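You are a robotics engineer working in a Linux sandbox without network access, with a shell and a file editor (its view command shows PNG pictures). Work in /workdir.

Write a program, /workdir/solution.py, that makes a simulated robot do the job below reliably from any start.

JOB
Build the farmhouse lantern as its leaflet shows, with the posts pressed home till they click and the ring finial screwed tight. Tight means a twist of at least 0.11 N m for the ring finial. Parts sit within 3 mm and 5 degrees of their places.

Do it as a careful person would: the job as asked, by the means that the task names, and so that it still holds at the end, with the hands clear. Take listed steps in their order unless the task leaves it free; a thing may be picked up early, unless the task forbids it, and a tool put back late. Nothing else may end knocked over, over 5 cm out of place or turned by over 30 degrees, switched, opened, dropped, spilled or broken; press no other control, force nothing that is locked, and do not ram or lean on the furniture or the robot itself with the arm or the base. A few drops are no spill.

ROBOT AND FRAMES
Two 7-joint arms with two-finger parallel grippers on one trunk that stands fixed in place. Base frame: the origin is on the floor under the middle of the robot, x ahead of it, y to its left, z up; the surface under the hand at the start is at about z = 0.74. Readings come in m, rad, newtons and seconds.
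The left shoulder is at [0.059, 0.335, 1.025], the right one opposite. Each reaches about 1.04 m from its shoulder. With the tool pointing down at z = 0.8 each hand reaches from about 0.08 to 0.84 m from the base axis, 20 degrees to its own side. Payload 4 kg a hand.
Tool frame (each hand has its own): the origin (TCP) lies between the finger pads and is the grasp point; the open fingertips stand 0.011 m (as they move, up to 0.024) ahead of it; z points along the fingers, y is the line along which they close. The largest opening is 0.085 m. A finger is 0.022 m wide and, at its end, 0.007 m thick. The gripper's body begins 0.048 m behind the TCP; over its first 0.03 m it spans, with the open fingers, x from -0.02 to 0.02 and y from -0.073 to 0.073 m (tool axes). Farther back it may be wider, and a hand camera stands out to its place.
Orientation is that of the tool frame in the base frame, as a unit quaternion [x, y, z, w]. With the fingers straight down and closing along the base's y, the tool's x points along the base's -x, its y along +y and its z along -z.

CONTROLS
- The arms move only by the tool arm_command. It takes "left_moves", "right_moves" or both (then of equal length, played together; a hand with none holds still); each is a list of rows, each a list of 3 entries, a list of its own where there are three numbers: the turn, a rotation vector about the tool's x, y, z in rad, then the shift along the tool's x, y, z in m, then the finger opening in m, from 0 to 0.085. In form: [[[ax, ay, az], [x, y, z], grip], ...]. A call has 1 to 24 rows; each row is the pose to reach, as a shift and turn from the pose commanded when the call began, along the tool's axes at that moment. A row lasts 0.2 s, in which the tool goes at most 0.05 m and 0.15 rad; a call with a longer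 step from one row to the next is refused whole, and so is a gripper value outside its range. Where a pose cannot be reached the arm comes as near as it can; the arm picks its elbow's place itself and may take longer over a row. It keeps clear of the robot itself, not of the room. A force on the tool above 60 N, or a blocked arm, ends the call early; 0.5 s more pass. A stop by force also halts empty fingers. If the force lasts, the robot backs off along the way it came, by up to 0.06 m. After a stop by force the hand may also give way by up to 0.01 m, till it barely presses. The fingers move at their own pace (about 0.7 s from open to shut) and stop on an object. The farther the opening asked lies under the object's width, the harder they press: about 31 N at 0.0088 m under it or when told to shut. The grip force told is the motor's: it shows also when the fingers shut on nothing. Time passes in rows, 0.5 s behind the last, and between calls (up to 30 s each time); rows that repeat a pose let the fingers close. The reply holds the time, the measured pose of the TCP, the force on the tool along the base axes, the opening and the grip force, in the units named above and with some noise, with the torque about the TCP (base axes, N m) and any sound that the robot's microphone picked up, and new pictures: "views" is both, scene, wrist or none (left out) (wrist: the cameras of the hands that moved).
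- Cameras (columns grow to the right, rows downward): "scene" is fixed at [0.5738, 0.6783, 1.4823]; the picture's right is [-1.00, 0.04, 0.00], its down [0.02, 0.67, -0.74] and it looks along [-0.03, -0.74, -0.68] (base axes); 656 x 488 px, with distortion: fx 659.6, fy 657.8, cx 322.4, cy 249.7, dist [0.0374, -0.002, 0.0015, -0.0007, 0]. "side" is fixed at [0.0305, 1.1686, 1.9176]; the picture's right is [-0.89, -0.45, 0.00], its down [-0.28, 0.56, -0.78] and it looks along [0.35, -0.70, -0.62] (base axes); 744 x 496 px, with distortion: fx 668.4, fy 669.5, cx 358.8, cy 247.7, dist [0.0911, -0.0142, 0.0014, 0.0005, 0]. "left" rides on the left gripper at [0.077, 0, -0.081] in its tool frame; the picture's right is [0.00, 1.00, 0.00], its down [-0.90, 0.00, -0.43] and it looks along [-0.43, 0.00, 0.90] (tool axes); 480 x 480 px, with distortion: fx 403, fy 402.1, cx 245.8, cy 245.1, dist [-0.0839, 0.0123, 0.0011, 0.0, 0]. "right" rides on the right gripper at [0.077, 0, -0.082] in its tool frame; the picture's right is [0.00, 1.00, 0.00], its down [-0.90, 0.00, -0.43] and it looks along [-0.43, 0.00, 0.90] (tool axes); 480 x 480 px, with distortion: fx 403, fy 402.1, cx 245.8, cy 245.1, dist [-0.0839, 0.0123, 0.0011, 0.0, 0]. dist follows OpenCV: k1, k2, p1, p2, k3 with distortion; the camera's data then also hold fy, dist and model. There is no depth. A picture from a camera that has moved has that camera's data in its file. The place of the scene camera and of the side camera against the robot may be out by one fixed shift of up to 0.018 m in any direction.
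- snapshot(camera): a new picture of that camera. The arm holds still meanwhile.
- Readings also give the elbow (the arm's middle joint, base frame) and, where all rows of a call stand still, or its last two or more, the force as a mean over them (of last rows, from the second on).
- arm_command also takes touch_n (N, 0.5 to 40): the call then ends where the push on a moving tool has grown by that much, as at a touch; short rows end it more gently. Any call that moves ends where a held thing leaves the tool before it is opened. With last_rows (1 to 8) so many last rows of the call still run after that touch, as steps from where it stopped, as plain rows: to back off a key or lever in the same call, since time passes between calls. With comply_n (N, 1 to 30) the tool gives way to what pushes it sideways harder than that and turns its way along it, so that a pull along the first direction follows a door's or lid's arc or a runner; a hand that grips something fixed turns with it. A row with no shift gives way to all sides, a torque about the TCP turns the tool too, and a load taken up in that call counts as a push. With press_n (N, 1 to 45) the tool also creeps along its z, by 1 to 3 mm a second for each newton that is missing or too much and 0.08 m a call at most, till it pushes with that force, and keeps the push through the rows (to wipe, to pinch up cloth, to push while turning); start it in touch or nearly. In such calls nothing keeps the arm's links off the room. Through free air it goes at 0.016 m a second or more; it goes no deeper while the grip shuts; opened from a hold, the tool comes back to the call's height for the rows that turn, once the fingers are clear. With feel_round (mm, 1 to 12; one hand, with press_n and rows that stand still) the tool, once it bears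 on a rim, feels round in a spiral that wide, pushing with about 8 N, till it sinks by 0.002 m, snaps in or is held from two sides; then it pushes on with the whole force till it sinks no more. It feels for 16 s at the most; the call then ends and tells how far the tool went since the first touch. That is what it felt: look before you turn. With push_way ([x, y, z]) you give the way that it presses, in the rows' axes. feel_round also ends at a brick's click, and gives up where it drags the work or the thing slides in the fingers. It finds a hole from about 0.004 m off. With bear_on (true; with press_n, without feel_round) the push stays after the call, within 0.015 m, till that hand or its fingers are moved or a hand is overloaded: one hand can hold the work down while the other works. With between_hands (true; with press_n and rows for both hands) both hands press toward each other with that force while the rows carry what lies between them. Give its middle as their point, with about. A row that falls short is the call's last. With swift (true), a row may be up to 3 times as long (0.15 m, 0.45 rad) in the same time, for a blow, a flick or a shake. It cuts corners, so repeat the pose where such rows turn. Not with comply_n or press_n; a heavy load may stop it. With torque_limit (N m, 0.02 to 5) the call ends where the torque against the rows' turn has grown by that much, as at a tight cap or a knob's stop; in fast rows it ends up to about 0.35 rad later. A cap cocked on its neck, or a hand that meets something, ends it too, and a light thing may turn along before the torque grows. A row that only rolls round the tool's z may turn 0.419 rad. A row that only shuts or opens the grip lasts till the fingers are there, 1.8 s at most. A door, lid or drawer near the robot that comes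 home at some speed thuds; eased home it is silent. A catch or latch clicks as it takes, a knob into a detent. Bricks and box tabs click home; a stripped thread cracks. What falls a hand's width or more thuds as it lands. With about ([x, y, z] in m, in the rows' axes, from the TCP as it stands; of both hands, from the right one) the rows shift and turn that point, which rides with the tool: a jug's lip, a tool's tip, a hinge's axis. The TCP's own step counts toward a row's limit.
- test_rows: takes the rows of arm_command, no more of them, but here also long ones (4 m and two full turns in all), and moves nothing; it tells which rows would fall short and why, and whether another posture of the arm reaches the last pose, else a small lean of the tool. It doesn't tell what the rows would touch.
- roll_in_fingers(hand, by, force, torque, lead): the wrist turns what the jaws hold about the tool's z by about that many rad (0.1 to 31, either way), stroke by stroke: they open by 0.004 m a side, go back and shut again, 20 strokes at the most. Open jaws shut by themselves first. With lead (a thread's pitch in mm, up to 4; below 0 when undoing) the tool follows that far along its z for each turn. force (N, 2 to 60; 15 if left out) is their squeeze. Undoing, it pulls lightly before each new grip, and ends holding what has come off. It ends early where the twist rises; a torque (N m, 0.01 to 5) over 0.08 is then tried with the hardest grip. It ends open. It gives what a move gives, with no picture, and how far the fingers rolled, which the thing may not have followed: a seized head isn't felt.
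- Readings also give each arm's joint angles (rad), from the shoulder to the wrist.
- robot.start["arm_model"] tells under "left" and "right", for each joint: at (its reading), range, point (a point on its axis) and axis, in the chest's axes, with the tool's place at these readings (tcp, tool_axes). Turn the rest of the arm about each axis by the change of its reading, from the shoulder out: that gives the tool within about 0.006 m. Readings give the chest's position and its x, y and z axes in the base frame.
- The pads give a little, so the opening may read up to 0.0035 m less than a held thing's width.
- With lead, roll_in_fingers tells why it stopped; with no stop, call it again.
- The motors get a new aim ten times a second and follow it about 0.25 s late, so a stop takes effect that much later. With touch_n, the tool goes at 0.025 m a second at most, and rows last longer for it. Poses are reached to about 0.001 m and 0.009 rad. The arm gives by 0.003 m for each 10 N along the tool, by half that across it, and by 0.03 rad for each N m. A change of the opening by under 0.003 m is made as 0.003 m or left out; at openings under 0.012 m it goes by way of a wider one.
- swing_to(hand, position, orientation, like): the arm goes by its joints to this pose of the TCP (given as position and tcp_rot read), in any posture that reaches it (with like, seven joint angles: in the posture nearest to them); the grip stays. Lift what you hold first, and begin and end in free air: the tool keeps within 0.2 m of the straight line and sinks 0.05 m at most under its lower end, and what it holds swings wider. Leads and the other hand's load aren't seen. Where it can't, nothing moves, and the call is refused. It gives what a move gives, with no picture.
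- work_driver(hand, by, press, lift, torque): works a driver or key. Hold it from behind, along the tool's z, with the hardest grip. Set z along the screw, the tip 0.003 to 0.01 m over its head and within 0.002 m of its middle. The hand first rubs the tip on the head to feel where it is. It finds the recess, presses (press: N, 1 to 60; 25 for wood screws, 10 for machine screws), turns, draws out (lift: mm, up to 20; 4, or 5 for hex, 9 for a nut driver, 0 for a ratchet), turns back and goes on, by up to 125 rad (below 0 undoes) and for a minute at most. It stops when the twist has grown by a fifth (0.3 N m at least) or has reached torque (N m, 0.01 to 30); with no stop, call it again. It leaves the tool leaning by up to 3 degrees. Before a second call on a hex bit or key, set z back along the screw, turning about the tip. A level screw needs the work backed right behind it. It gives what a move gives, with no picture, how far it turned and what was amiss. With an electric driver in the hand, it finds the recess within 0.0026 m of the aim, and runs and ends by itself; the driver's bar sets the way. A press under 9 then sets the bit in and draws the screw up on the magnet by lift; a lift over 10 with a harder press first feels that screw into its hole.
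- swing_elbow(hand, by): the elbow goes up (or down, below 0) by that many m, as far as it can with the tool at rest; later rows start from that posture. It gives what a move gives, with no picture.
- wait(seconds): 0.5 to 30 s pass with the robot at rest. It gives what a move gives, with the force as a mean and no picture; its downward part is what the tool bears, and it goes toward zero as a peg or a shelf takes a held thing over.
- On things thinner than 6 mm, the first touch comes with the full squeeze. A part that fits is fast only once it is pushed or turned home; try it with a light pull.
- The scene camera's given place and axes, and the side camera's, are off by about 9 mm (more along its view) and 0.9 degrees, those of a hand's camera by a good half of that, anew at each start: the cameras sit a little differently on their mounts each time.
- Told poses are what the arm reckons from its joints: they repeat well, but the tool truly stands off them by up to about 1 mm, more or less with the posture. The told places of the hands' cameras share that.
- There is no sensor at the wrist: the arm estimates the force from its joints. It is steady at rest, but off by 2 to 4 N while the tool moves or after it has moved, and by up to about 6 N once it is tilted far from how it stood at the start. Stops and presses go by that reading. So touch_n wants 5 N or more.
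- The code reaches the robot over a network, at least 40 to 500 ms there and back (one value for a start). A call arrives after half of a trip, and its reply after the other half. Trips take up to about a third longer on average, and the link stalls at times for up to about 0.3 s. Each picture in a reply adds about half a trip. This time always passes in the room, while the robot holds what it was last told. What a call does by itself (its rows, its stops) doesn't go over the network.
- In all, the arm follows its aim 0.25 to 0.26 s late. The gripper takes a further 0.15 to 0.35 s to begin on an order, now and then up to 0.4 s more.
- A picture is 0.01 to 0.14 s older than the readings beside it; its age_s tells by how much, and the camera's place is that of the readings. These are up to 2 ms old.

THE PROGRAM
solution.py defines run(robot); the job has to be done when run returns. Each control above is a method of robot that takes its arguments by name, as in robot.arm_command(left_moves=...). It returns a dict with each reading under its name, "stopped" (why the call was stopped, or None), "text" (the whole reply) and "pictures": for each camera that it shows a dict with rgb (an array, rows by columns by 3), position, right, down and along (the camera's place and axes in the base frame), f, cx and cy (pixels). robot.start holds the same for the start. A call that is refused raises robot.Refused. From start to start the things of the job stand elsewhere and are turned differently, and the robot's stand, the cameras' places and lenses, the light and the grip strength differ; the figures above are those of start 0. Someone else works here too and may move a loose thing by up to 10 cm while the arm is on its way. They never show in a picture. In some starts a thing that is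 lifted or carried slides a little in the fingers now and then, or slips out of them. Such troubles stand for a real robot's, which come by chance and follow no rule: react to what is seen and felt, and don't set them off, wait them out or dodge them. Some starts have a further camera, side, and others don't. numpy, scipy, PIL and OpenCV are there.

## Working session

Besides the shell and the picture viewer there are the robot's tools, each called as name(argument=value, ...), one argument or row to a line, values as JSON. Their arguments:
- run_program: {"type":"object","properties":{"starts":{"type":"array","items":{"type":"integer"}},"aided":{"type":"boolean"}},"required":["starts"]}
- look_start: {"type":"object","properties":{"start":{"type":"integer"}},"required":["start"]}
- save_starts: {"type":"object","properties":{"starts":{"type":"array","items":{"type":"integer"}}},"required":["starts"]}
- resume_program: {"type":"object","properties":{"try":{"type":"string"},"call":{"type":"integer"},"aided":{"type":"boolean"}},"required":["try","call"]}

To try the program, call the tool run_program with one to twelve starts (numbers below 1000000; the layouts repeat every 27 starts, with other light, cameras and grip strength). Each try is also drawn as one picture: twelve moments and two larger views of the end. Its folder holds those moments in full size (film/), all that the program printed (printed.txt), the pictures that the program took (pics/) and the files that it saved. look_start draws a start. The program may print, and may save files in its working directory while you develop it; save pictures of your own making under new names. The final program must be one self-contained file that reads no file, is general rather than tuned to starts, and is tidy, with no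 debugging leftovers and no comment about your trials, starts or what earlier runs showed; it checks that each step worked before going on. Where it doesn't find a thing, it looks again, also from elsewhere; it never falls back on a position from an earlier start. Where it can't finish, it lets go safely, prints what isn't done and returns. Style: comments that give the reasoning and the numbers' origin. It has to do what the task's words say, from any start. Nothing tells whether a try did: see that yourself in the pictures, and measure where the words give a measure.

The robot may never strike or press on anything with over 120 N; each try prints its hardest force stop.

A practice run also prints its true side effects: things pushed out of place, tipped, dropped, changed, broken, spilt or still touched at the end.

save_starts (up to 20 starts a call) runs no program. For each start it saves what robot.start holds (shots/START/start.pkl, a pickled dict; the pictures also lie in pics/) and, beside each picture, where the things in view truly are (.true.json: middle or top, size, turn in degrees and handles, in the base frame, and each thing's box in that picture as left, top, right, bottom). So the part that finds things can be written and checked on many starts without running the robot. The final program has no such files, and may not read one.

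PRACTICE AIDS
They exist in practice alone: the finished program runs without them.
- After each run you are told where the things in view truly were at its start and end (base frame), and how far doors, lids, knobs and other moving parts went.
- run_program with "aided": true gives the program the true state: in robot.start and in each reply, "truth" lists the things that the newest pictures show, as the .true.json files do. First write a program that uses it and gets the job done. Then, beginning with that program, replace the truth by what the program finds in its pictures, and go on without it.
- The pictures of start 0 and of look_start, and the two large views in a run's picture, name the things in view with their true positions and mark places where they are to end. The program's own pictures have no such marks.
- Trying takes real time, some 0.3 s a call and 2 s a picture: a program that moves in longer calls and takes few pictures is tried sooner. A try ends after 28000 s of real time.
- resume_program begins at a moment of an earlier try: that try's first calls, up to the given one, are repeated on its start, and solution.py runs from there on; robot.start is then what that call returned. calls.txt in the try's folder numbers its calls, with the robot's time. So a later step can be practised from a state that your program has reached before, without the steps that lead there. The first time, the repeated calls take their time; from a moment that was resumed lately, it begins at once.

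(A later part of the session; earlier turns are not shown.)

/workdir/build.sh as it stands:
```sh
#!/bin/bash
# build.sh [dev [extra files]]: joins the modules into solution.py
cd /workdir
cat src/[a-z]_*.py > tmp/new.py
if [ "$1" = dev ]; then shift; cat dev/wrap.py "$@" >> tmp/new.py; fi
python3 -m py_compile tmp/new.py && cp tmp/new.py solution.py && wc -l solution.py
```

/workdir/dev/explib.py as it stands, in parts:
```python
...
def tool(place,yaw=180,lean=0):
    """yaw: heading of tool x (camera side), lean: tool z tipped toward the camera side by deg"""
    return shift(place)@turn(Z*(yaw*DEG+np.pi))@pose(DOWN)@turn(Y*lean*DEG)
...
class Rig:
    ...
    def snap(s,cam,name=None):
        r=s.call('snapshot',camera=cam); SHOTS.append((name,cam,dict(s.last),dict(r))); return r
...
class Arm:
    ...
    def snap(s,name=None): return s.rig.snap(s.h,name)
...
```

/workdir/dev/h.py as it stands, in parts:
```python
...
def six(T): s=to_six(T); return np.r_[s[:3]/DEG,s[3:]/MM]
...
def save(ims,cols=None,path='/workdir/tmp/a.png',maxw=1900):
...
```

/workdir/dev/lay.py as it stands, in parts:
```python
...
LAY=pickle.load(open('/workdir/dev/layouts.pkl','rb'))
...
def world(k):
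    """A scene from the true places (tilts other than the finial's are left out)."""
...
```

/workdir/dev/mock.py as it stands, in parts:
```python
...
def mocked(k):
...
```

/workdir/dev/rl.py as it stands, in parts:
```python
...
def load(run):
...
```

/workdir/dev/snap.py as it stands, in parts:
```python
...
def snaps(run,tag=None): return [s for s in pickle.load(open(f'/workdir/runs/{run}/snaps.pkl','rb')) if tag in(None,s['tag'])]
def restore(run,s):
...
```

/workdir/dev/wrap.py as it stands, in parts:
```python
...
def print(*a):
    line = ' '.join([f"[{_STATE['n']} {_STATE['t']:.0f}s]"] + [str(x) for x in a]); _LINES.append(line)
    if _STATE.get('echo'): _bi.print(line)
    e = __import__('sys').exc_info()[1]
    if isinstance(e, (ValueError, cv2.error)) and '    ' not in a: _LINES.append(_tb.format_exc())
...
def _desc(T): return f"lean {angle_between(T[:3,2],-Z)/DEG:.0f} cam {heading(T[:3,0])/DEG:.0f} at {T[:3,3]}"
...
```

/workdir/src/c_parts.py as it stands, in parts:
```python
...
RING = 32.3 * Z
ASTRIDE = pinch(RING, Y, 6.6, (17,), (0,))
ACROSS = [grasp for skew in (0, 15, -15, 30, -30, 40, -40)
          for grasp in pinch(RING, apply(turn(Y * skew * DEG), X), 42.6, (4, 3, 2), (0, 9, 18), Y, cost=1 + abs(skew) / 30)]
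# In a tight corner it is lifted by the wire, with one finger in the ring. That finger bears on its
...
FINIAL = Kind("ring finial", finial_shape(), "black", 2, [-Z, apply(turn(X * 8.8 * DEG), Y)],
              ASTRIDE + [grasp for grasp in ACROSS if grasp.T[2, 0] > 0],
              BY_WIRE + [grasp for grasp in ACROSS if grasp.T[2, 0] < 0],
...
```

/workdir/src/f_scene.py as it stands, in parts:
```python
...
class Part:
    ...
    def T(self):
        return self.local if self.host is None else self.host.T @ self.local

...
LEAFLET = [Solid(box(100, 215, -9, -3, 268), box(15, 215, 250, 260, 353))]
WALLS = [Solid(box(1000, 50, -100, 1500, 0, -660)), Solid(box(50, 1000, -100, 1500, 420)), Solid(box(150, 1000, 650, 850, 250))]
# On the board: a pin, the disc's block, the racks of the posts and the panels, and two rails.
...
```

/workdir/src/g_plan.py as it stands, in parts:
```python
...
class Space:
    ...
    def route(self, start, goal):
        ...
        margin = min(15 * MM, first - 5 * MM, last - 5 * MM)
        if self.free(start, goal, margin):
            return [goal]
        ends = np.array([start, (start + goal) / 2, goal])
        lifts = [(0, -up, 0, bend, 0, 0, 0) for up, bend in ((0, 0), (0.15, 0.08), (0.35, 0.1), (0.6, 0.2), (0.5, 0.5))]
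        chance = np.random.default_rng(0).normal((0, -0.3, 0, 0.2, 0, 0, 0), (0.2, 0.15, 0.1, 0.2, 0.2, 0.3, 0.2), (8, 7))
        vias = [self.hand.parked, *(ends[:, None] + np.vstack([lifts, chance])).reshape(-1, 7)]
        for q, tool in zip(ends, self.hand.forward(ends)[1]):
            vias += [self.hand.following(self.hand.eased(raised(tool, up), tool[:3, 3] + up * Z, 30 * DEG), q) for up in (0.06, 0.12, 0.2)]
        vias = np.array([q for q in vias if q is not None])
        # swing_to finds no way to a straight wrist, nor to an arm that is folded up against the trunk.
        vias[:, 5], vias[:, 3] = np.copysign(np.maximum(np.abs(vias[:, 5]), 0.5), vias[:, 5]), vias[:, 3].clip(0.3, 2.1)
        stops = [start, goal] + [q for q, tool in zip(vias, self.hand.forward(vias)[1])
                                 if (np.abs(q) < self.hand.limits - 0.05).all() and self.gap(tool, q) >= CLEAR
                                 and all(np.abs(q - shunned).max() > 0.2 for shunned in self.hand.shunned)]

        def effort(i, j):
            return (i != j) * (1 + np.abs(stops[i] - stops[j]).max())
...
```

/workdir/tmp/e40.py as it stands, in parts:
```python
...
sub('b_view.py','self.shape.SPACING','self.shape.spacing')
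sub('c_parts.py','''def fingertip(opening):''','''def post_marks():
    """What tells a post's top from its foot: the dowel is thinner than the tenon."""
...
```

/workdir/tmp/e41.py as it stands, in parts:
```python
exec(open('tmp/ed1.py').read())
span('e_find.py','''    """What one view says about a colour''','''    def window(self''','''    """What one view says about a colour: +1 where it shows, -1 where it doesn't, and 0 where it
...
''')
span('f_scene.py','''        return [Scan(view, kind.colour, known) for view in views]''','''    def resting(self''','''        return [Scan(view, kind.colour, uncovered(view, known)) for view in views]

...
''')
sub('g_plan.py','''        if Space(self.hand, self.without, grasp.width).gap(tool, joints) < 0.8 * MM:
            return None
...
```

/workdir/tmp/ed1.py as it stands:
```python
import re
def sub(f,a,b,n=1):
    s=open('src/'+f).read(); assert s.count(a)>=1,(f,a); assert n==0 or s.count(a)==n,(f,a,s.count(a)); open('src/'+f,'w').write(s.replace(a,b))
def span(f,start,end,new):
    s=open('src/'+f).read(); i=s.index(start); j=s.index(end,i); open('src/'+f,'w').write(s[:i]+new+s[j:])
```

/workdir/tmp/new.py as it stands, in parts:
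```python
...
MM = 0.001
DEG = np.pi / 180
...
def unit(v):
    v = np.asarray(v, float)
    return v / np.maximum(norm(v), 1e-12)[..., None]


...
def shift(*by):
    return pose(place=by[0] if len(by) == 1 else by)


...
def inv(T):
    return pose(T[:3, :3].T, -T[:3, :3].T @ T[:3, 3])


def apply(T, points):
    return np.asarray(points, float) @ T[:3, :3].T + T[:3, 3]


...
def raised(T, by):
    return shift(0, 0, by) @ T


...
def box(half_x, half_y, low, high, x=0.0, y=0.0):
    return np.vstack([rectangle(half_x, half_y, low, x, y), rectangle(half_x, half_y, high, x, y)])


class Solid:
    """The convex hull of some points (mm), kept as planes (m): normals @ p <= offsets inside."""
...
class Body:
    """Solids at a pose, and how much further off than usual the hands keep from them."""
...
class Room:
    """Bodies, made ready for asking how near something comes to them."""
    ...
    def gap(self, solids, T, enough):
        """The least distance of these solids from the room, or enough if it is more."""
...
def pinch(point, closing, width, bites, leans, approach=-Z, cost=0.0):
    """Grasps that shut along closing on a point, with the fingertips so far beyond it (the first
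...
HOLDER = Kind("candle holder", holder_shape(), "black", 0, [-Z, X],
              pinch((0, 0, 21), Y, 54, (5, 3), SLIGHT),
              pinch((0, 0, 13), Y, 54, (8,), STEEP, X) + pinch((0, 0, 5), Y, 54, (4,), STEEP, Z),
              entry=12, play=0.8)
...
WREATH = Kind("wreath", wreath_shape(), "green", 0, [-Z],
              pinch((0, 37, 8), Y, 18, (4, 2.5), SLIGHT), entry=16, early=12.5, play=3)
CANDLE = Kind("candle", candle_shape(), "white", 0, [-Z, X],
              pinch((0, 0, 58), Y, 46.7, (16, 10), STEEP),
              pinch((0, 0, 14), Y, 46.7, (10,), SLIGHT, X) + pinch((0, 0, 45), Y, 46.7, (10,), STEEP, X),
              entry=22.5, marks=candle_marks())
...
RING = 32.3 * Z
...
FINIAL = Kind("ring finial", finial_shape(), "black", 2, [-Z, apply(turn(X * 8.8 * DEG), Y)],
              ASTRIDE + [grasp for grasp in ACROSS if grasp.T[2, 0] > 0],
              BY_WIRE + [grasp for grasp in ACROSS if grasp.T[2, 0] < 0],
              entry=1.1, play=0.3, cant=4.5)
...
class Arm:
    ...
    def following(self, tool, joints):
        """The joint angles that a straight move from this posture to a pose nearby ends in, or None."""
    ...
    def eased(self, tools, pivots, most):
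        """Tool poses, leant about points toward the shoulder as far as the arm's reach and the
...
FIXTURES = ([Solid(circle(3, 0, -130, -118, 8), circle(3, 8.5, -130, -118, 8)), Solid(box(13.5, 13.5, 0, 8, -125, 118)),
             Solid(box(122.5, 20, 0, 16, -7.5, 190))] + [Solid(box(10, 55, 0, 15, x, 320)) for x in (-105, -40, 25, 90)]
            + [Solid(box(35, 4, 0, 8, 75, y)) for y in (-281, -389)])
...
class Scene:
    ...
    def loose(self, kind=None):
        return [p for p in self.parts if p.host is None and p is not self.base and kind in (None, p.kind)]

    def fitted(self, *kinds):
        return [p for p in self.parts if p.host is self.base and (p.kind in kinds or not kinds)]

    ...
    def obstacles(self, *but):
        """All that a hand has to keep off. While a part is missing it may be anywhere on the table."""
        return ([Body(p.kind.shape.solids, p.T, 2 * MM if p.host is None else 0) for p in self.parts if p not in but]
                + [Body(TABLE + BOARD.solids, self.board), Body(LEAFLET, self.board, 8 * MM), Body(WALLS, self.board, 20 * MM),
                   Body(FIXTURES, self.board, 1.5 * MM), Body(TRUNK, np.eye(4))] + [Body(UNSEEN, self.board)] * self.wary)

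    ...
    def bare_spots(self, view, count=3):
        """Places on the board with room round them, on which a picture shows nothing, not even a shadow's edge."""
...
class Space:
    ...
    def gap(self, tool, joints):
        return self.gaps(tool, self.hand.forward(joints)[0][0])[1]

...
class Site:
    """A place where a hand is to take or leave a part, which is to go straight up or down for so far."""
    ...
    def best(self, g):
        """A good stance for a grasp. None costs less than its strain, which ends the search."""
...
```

View /workdir/tmp/a.png

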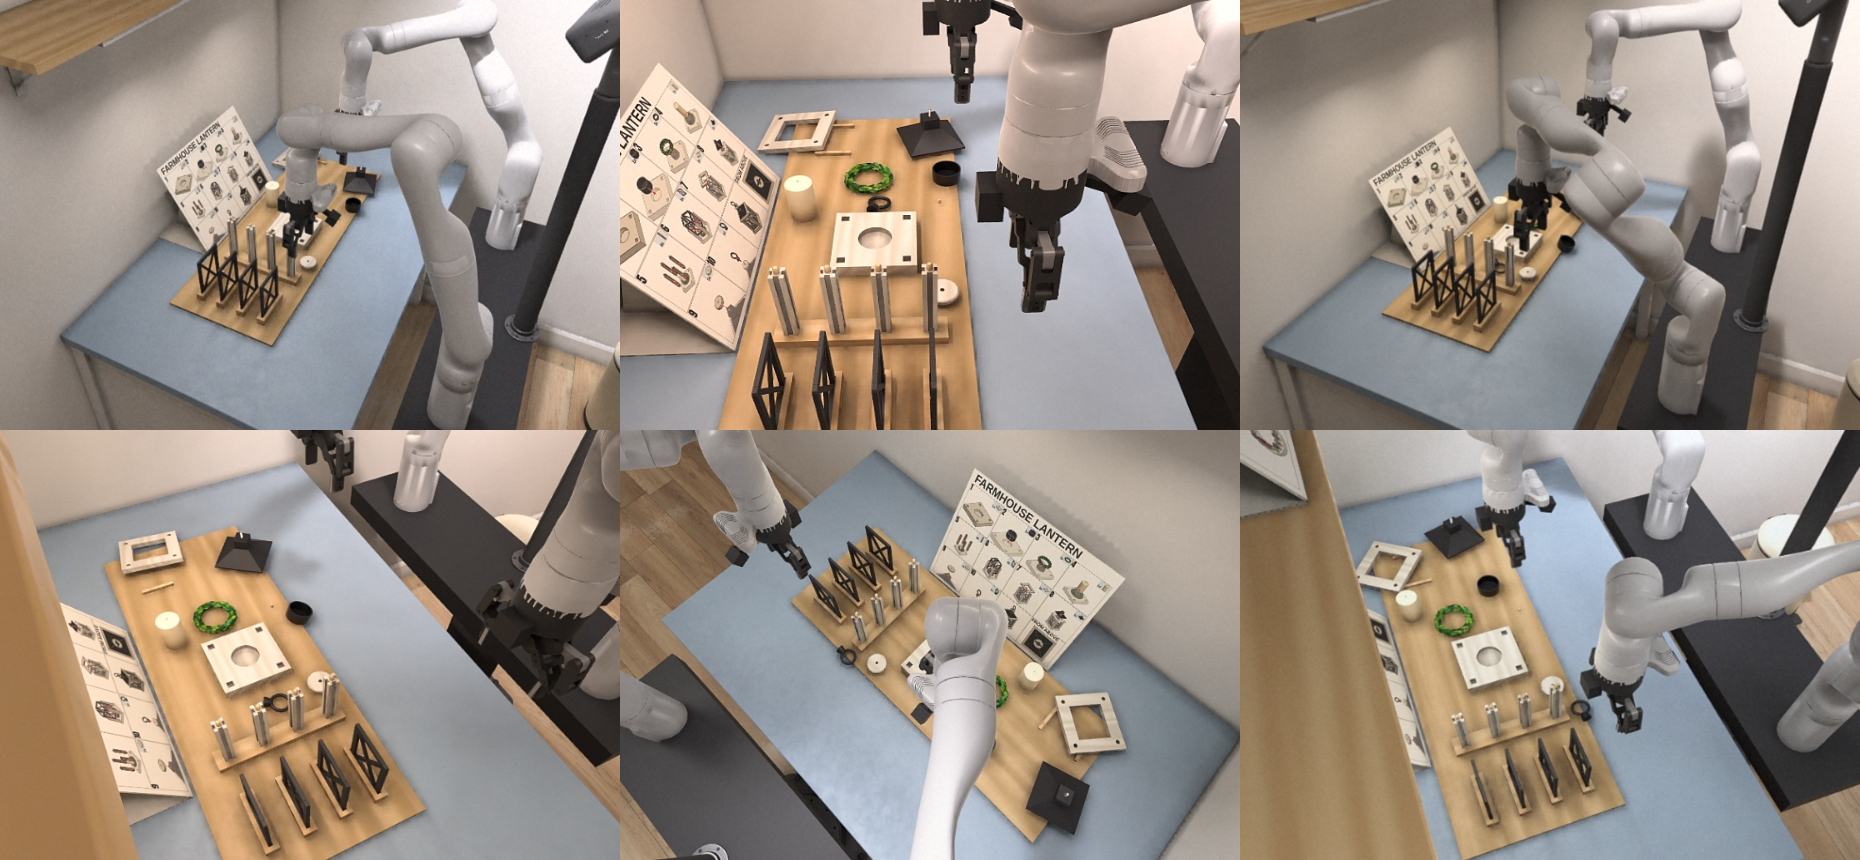

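```bash
cd /workdir; cat > dev/s46.py <<'E'
exec(open('/workdir/dev/lay.py').read())
def ray(k,c,u,v):
    p=pickle.load(open(f'/workdir/shots/{k}/start.pkl','rb'))['pictures'][c];H,W=p['rgb'].shape[:2]
    px=np.array([[[u*W/620,v*H/430]]],np.float64);K=np.array([[p['f'],0,p['cx']],[0,p['fy'],p['cy']],[0,0,1]])
    x,y=cv2.undistortPoints(px,K,np.array(p['dist']))[0,0];d=x*np.array(p['right'])+y*np.array(p['down'])+np.array(p['along'])
    return np.array(p['position'])-world(k).board[:3,3],d
R=[(18,'scene',68,2),(18,'scene',205,428),(12,'scene',8,2),(12,'scene',118,428),(0,'side',28,66),(0,'side',205,2),(12,'side',2,22),(12,'side',110,2)]
A=[];b=[]
for r in R:
    o,d=ray(*r);n=unit(np.array([d[2],-d[0]]));A.append(n);b.append(n@o[[0,2]]);print(r,o,n,b[-1])
xz=np.linalg.lstsq(np.array(A),np.array(b),rcond=None)[0];print(xz,np.array(A)@xz-b)
E
python3 dev/s46.py; python3 - <<'E'
import pickle,numpy as np,cv2
from PIL import Image
ims=[]
for k,c in ((0,'side'),(12,'side')):
    p=pickle.load(open(f'/workdir/shots/{k}/start.pkl','rb'))['pictures'][c];ims.append(cv2.resize(cv2.resize(p['rgb'],(620,430))[:110,:240],None,fx=3,fy=3))
Image.fromarray(np.hstack(ims)).save('/workdir/tmp/a.png')
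E
```

```text
(18, 'scene', 68, 2) [0.102 0.7   1.222] [-0.995 -0.096] -0.21903225398607884
(18, 'scene', 205, 428) [0.102 0.7   1.222] [-0.997 -0.073] -0.19145657540062616
(12, 'scene', 8, 2) [0.127 0.565 0.84 ] [-0.989 -0.149] -0.2510369131226922
(12, 'scene', 118, 428) [0.127 0.565 0.84 ] [-0.979 -0.202] -0.2940524791750951
(0, 'side', 28, 66) [-0.65   1.234  1.169] [-0.449 -0.893] -0.7519470174204677
(0, 'side', 205, 2) [-0.65   1.234  1.169] [-0.49  -0.872] -0.6999953938543868
(12, 'side', 2, 22) [-0.698  1.301  1.004] [-0.265 -0.964] -0.7826768229164994
(12, 'side', 110, 2) [-0.698  1.301  1.004] [-0.28 -0.96] -0.7684249769867463
[0.14  0.758] [ 0.007 -0.004 -0.001  0.004  0.011 -0.03   0.014  0.001]
```

View /workdir/tmp/a.png

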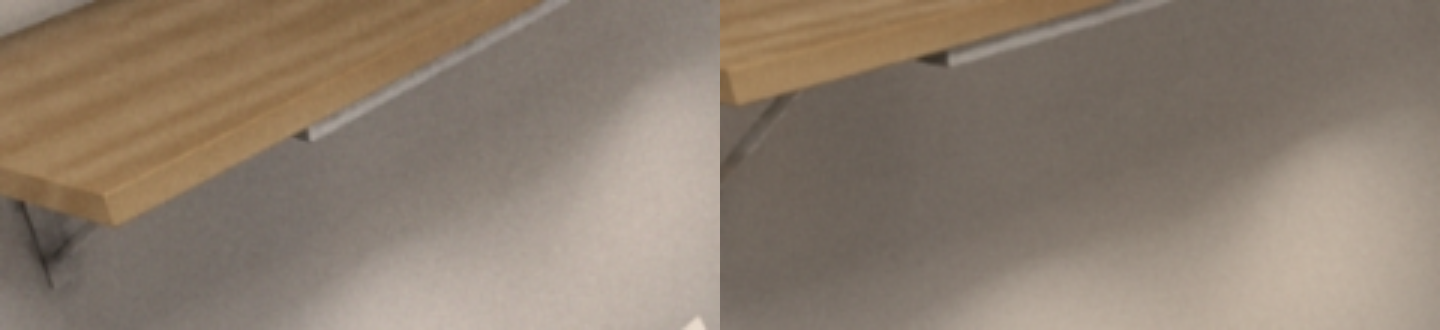

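```bash
cd /workdir; cat >> dev/s46.py <<'E'
print()
def solve(R):
    A=[];b=[]
    for r in R:
        o,d=ray(*r);n=unit(np.array([d[2],-d[0]]));A.append(n);b.append(n@o[[0,2]])
    xz=np.linalg.lstsq(np.array(A),np.array(b),rcond=None)[0];print(xz,np.array(A)@xz-b);return xz
top=solve(R[:4]+[(0,'side',36,65),(0,'side',163,0),(12,'side',4,23),(12,'side',97,0)])
for r in [(0,'side',38.3,74.7),(0,'side',180,0),(12,'side',6,34.6),(0,'side',104,46.7),(0,'side',190,0),(12,'side',76,22),(12,'side',150,0),(0,'side',17,96)]:
    o,d=ray(*r);print(r,[o+d*(x-o[0])/d[0] for x in (top[0],top[0]+0.03)])
E
python3 dev/s46.py | tail -10
```

```text
[0.14 0.77] [ 0.006 -0.005 -0.002  0.002 -0.002  0.001  0.001 -0.001]
(0, 'side', 38.3, 74.7) [array([0.14 , 0.638, 0.751]), array([0.17 , 0.615, 0.735])]
(0, 'side', 180, 0) [array([0.14 , 0.241, 0.755]), array([0.17 , 0.204, 0.739])]
(12, 'side', 6, 34.6) [array([0.14 , 0.65 , 0.754]), array([0.17 , 0.626, 0.745])]
(0, 'side', 104, 46.7) [array([0.14 , 0.483, 0.742]), array([0.17 , 0.455, 0.726])]
(0, 'side', 190, 0) [array([0.14 , 0.206, 0.745]), array([0.17 , 0.167, 0.729])]
(12, 'side', 76, 22) [array([0.14 , 0.5  , 0.743]), array([0.17 , 0.471, 0.733])]
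(12, 'side', 150, 0) [array([0.14 , 0.283, 0.742]), array([0.17 , 0.247, 0.733])]
(0, 'side', 17, 96) [array([0.14 , 0.687, 0.736]), array([0.17 , 0.667, 0.72 ])]
```

```bash
cd /workdir; cat > tmp/e2.py <<'E'
exec(open('tmp/ed1.py').read())
sub('f_scene.py','Solid(box(150, 1000, 650, 850, 250))','Solid(box(130, 1000, 730, 770, 270))')
sub('g_plan.py','''            vias += [self.hand.following(self.hand.eased(raised(tool, up), tool[:3, 3] + up * Z, 30 * DEG), q) for up in (0.06, 0.12, 0.2)]
''','''            moved = [shift(-back, 0, up) @ tool for back, up in ((0, 0.06), (0, 0.12), (0, 0.2), (0.15, 0.1), (0.2, 0.2))]
            vias += [self.hand.following(self.hand.eased(T, T[:3, 3], 30 * DEG), q) for T in moved]
''')
E
python3 tmp/e2.py; export OMP_NUM_THREADS=1; (timeout 570 python3 dev/mock.py "list(range(0,27,2))" > tmp/m0.txt 2>&1 &  timeout 570 python3 dev/mock.py "list(range(1,27,2))" > tmp/m1.txt 2>&1; wait); cat tmp/m0.txt tmp/m1.txt | cut -c1-160
```

```text
layout 0 t 835 swings 84 short rows 5 ['approach', 'grip', 'play', 'call'] cpu 35
layout 2 t 837 swings 90 short rows 0  cpu 30
layout 4 t 809 swings 81 short rows 5 ['approach', 'grip', 'play', 'call'] cpu 35
layout 6 t 773 swings 79 short rows 0  cpu 31
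layout 8 t 833 swings 84 short rows 5 ['approach', 'grip', 'play', 'call'] cpu 34
layout 10 t 795 swings 84 short rows 0  cpu 32
layout 12 t 814 swings 79 short rows 21 ['approach', 'grip', 'play', 'call'] cpu 36
layout 14 t 826 swings 82 short rows 5 ['approach', 'grip', 'play', 'call'] cpu 35
making room round the base: the ring finial can't be put on a bare spot
ring finial: the ring finial can't be put on a bare spot
UNFINISHED ring finial
layout 16 t 581 swings 72 short rows 6 ['approach', 'grip', 'play', 'call'] cpu 45
layout 18 t 743 swings 70 short rows 0  cpu 29
layout 20 t 803 swings 77 short rows 0  cpu 35
layout 22 t 812 swings 79 short rows 5 ['approach', 'grip', 'play', 'call'] cpu 32
layout 24 t 798 swings 83 short rows 0  cpu 38
layout 26 t 825 swings 81 short rows 5 ['approach', 'grip', 'play', 'call'] cpu 30
layout 1 t 791 swings 77 short rows 4 ['approach', 'grip', 'play', 'call'] cpu 29
layout 3 t 785 swings 80 short rows 0  cpu 32
layout 5 t 795 swings 79 short rows 4 ['approach', 'grip', 'play', 'call'] cpu 32
layout 7 t 817 swings 87 short rows 0  cpu 31
layout 9 t 794 swings 84 short rows 0  cpu 31
layout 11 t 795 swings 83 short rows 0  cpu 29
layout 13 t 821 swings 84 short rows 5 ['approach', 'grip', 'play', 'call'] cpu 28
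layout 15 t 837 swings 85 short rows 5 ['approach', 'grip', 'play', 'call'] cpu 35
layout 17 t 817 swings 85 short rows 0  cpu 28
layout 19 t 795 swings 81 short rows 0  cpu 37
layout 21 t 763 swings 75 short rows 0  cpu 30
layout 23 t 823 swings 83 short rows 5 ['approach', 'grip', 'play', 'call'] cpu 29
layout 25 t 829 swings 86 short rows 0  cpu 31
```

```bash
cd /workdir; grep -i "finial" runs/028_start205/log.txt | head -8 | cut -c1-200; grep "approach\|move_aside" runs/028_start205/log.txt | sed -n 3,8p | cut -c1-200; cat > dev/s47.py <<'E'
src=open('/workdir/dev/mock.py').read().split("if __name__")[0];exec(src)
W=mocked(int(sys.argv[1]));sc=W.scene
for p in list(sc.parts):
    if p.kind in (HOLDER,WREATH,CANDLE): sc.parts.remove(p)
p=sc.loose(FINIAL)[0];print(sc.board[:3,3],sc.base.T[:3,3],p.middle,p.T[:3,2])
for q in sc.loose(): print(q.kind.name,q.middle,end=';')
print()
for h in W.hands:
    site=Site(h,FINIAL,FINIAL.lifts,p.T,20*MM,sc.obstacles(p));L=[]
    for g,gr in enumerate(FINIAL.lifts):
        b=site.best(g)
        if b: L.append((round(gr.cost+b.cost,1),round(gr.cost,1),round(gr.width/MM),_desc(b.T@gr.T)))
    for l in sorted(L)[:5]: print(h.name,l)
print(sc.bare_spots(None))
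E
OMP_NUM_THREADS=1 python3 dev/s47.py 16
```

```text
[19 65s]      seek ring finial 1 2.4s [0.54 0.23 0.78] tilt 0 vs truth [-0.2  1.6  0.5] tilt 0.0/0
[80 231s]      approach right take lean 22 cam 16 at [ 0.8  -0.02  0.81] | leave lean 22 cam 15 at [0.66 0.03 0.83]
[104 303s]      approach right take lean 22 cam 30 at [ 0.78 -0.01  0.81] | leave lean 22 cam 15 at [0.66 0.04 0.83]
[131 355s]      approach left take lean 7 cam 0 at [0.57 0.23 0.88] | leave lean 7 cam 0 at [0.71 0.09 0.89]
[165 413s]      approach left take lean 14 cam -0 at [0.7  0.23 0.88] | leave lean 14 cam 0 at [ 0.71 -0.02  0.89]
[190 502s]      approach left take lean 14 cam -0 at [0.64 0.23 0.88] | leave lean 14 cam -0 at [ 0.71 -0.02  0.89]
[224 565s]      approach left take lean 14 cam -0 at [0.77 0.23 0.88] | leave lean 14 cam -0 at [0.61 0.09 0.89]
[0.68  0.035 0.749] [0.66  0.035 0.773] [0.538 0.225 0.776] [0. 0. 1.]
top frame [ 0.814 -0.319  0.759];roof [ 0.534 -0.291  0.79 ];panel [0.575 0.355 0.814];panel [0.64  0.355 0.814];panel [0.705 0.355 0.814];panel [0.77  0.355 0.814];post [0.575 0.225 0.83 ];post [0.64  0.225 0.83 ];post [0.705 0.225 0.83 ];post [0.77  0.225 0.83 ];disc [0.555 0.153 0.761];ring finial [0.538 0.225 0.776];
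[array([ 0.72 , -0.165,  0.749]), array([ 0.58 , -0.145,  0.749]), array([ 0.64 , -0.145,  0.749])]
```

```bash
cd /workdir; cat > dev/s48.py <<'E'
exec(open('/workdir/dev/snap.py').read())
run='028_start205'
s=[s for s in snaps(run,'fetch')][-1];W=restore(run,s);sc=W.scene;sc.wary=False
p=[p for p in sc.parts if p.kind is FINIAL][0];print(s['tag'],s['n'],p.host,six(inv(sc.board)@p.T),len(sc.fitted()),sc.board[:3,3],sc.base.T[:3,3])
def show(bodies,G):
  for h in W.hands:
    site=Site(h,FINIAL,G,p.T,20*MM,bodies);L=[]
    for g,gr in enumerate(G):
        b=site.best(g)
        if b: L.append((round(gr.cost+b.cost,1),round(gr.cost,1),round(gr.width/MM),round(b.opening/MM),round(b.back.gap/MM,1),_desc(b.T@gr.T)))
    for l in sorted(L)[:6]: print(h.name,l)
show(sc.obstacles(p),FINIAL.lifts)
show(sc.obstacles(p),pinch(RING,Y,6.6,(17,15,13,11),(0,)))
E
OMP_NUM_THREADS=1 python3 dev/s48.py; grep -i "finial" runs/028_start205/log.txt | tail -25 | head -12| cut -c1-200; grep -v "     \|done:" runs/028_start205/log.txt | tail -5
```

```text
fetch 254 None [   0.015    0.015   86.264 -142.259  190.597    0.231] 6 [0.68  0.036 0.749] [0.66  0.036 0.773]
left (np.float64(1.7), 1.5, 7, 27, np.float64(4.5), 'lean 0 cam -94 at [0.538 0.227 0.795]')
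left (np.float64(1.7), 1.5, 7, 27, np.float64(4.5), 'lean 0 cam -94 at [0.538 0.227 0.795]')
left (np.float64(2.8), 1.0, 7, 27, np.float64(2.5), 'lean 0 cam -94 at [0.538 0.227 0.793]')
left (np.float64(2.8), 1.0, 7, 27, np.float64(2.5), 'lean 0 cam -94 at [0.538 0.227 0.793]')
right (np.float64(7.1), 1.5, 7, 27, np.float64(4.4), 'lean 0 cam 86 at [0.538 0.227 0.795]')
right (np.float64(7.1), 1.5, 7, 27, np.float64(4.4), 'lean 0 cam 86 at [0.538 0.227 0.795]')
right (np.float64(8.2), 1.0, 7, 27, np.float64(2.4), 'lean 0 cam 86 at [0.538 0.227 0.793]')
right (np.float64(8.2), 1.0, 7, 27, np.float64(2.4), 'lean 0 cam 86 at [0.538 0.227 0.793]')
[19 65s]      seek ring finial 1 2.4s [0.54 0.23 0.78] tilt 0 vs truth [-0.2  1.6  0.5] tilt 0.0/0
[345 843s] pressing post 4 home: the fingers met something on their way down
[356 878s] pressing post 4 home: the fingers met something on their way down
[367 926s] pressing post 4 home: the fingers met something on their way down
[378 960s] pressing post 4 home: the fingers met something on their way down
[389 994s] pressing post 4 home: the fingers met something on their way down
```

```bash
cd /workdir; cat > tmp/e2.py <<'E'
exec(open('tmp/ed1.py').read())
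sub('c_parts.py','''ASTRIDE = pinch(RING, Y, 6.6, (17,), (0,))
''','''ASTRIDE = pinch(RING, Y, 6.6, (17,), (0,))
OVER_RACK = pinch(RING, Y, 6.6, (13, 11), (0,), cost=1)   # the fingertips stay above a rack that it stands next to
''')
sub('c_parts.py','''              ASTRIDE + [grasp for grasp in ACROSS''','''              ASTRIDE + OVER_RACK + [grasp for grasp in ACROSS''')
E
python3 tmp/e2.py; export OMP_NUM_THREADS=1; timeout 570 python3 dev/mock.py "[16]"; python3 - <<'E'
exec(open('/workdir/dev/lay.py').read())
for k in range(27):
    sc=world(k);p=sc.loose(FINIAL)[0];t=LAY[k]['ring finial'][0]
    print(k,np.round(apply(inv(sc.board),p.middle)*1000),t['tilt'],t['yaw'],np.round(sc.board[:2,3],2), round(Room([Body(FIXTURES,sc.board)]).gap(p.kind.shape.solids,p.T,0.1)*1000))
E
```

```text
layout 16 t 744 swings 73 short rows 6 ['approach', 'grip', 'play', 'call'] cpu 31
0 [ -21. -111.    7.] 99 -23.0 [ 0.68 -0.06] 81
1 [-176. -122.    7.] 111 -140.0 [ 0.68 -0.02] 18
2 [ -34. -169.    7.] 99 32.0 [ 0.63 -0.12] 78
3 [ -58. -300.    7.] 99 121.0 [ 0.63 -0.02] 68
4 [-174. -182.    5.] 90 168.0 [ 0.68 -0.06] 41
5 [-177. -131.    5.] 91 164.0 [ 0.68 -0.02] 26
6 [ -26. -320.    7.] 99 129.0 [ 0.63 -0.02] 38
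7 [ -98. -202.    7.] 99 -151.0 [ 0.63 -0.16] 57
8 [ -90. -114.    7.] 99 -18.0 [ 0.68 -0.06] 17
9 [-143.  -84.    7.] 99 -147.0 [ 0.63 -0.02] 8
10 [ -20. -102.    7.] 99 177.0 [ 0.63 -0.02] 80
11 [-167. -116.    7.] 87 89.0 [ 0.63 -0.02] 6
12 [-34. 122.   7.] 99 -114.0 [ 0.68 -0.02] 27
13 [-152. -124.    7.] 99 -146.0 [ 0.68 -0.06] -2
14 [ -98. -118.    7.] 99 -94.0 [ 0.68 -0.06] 1
15 [-134.  -64.    7.] 99 -111.0 [ 0.68 -0.06] 26
16 [-142.  190.   27.] 0 87.0 [0.68 0.04] 1
17 [  15. -280.    7.] 99 -23.0 [ 0.63 -0.12] 2
18 [-163.  192.    7.] 99 4.0 [ 0.63 -0.06] 11
19 [-133.  -66.    7.] 99 -76.0 [0.63 0.04] 28
20 [-134.  -98.    7.] 94 -25.0 [ 0.63 -0.06] 0
21 [-130. -118.   27.] 0 -90.0 [ 0.63 -0.02] -6
22 [ -88. -108.    7.] 99 151.0 [ 0.68 -0.06] 15
23 [-173.  -70.    6.] 106 -19.0 [ 0.68 -0.06] 40
24 [-143.  -69.    7.] 99 -62.0 [0.63 0.04] 27
25 [  80. -260.    7.] 89 -23.0 [ 0.63 -0.12] -5
26 [ -84. -119.    7.] 99 84.0 [ 0.68 -0.06] 16
```

```bash
cd /workdir; rm -rf old/src_029; cp -r src old/src_029; ./build.sh dev dev/force.py
```

```text
3016 solution.py
```

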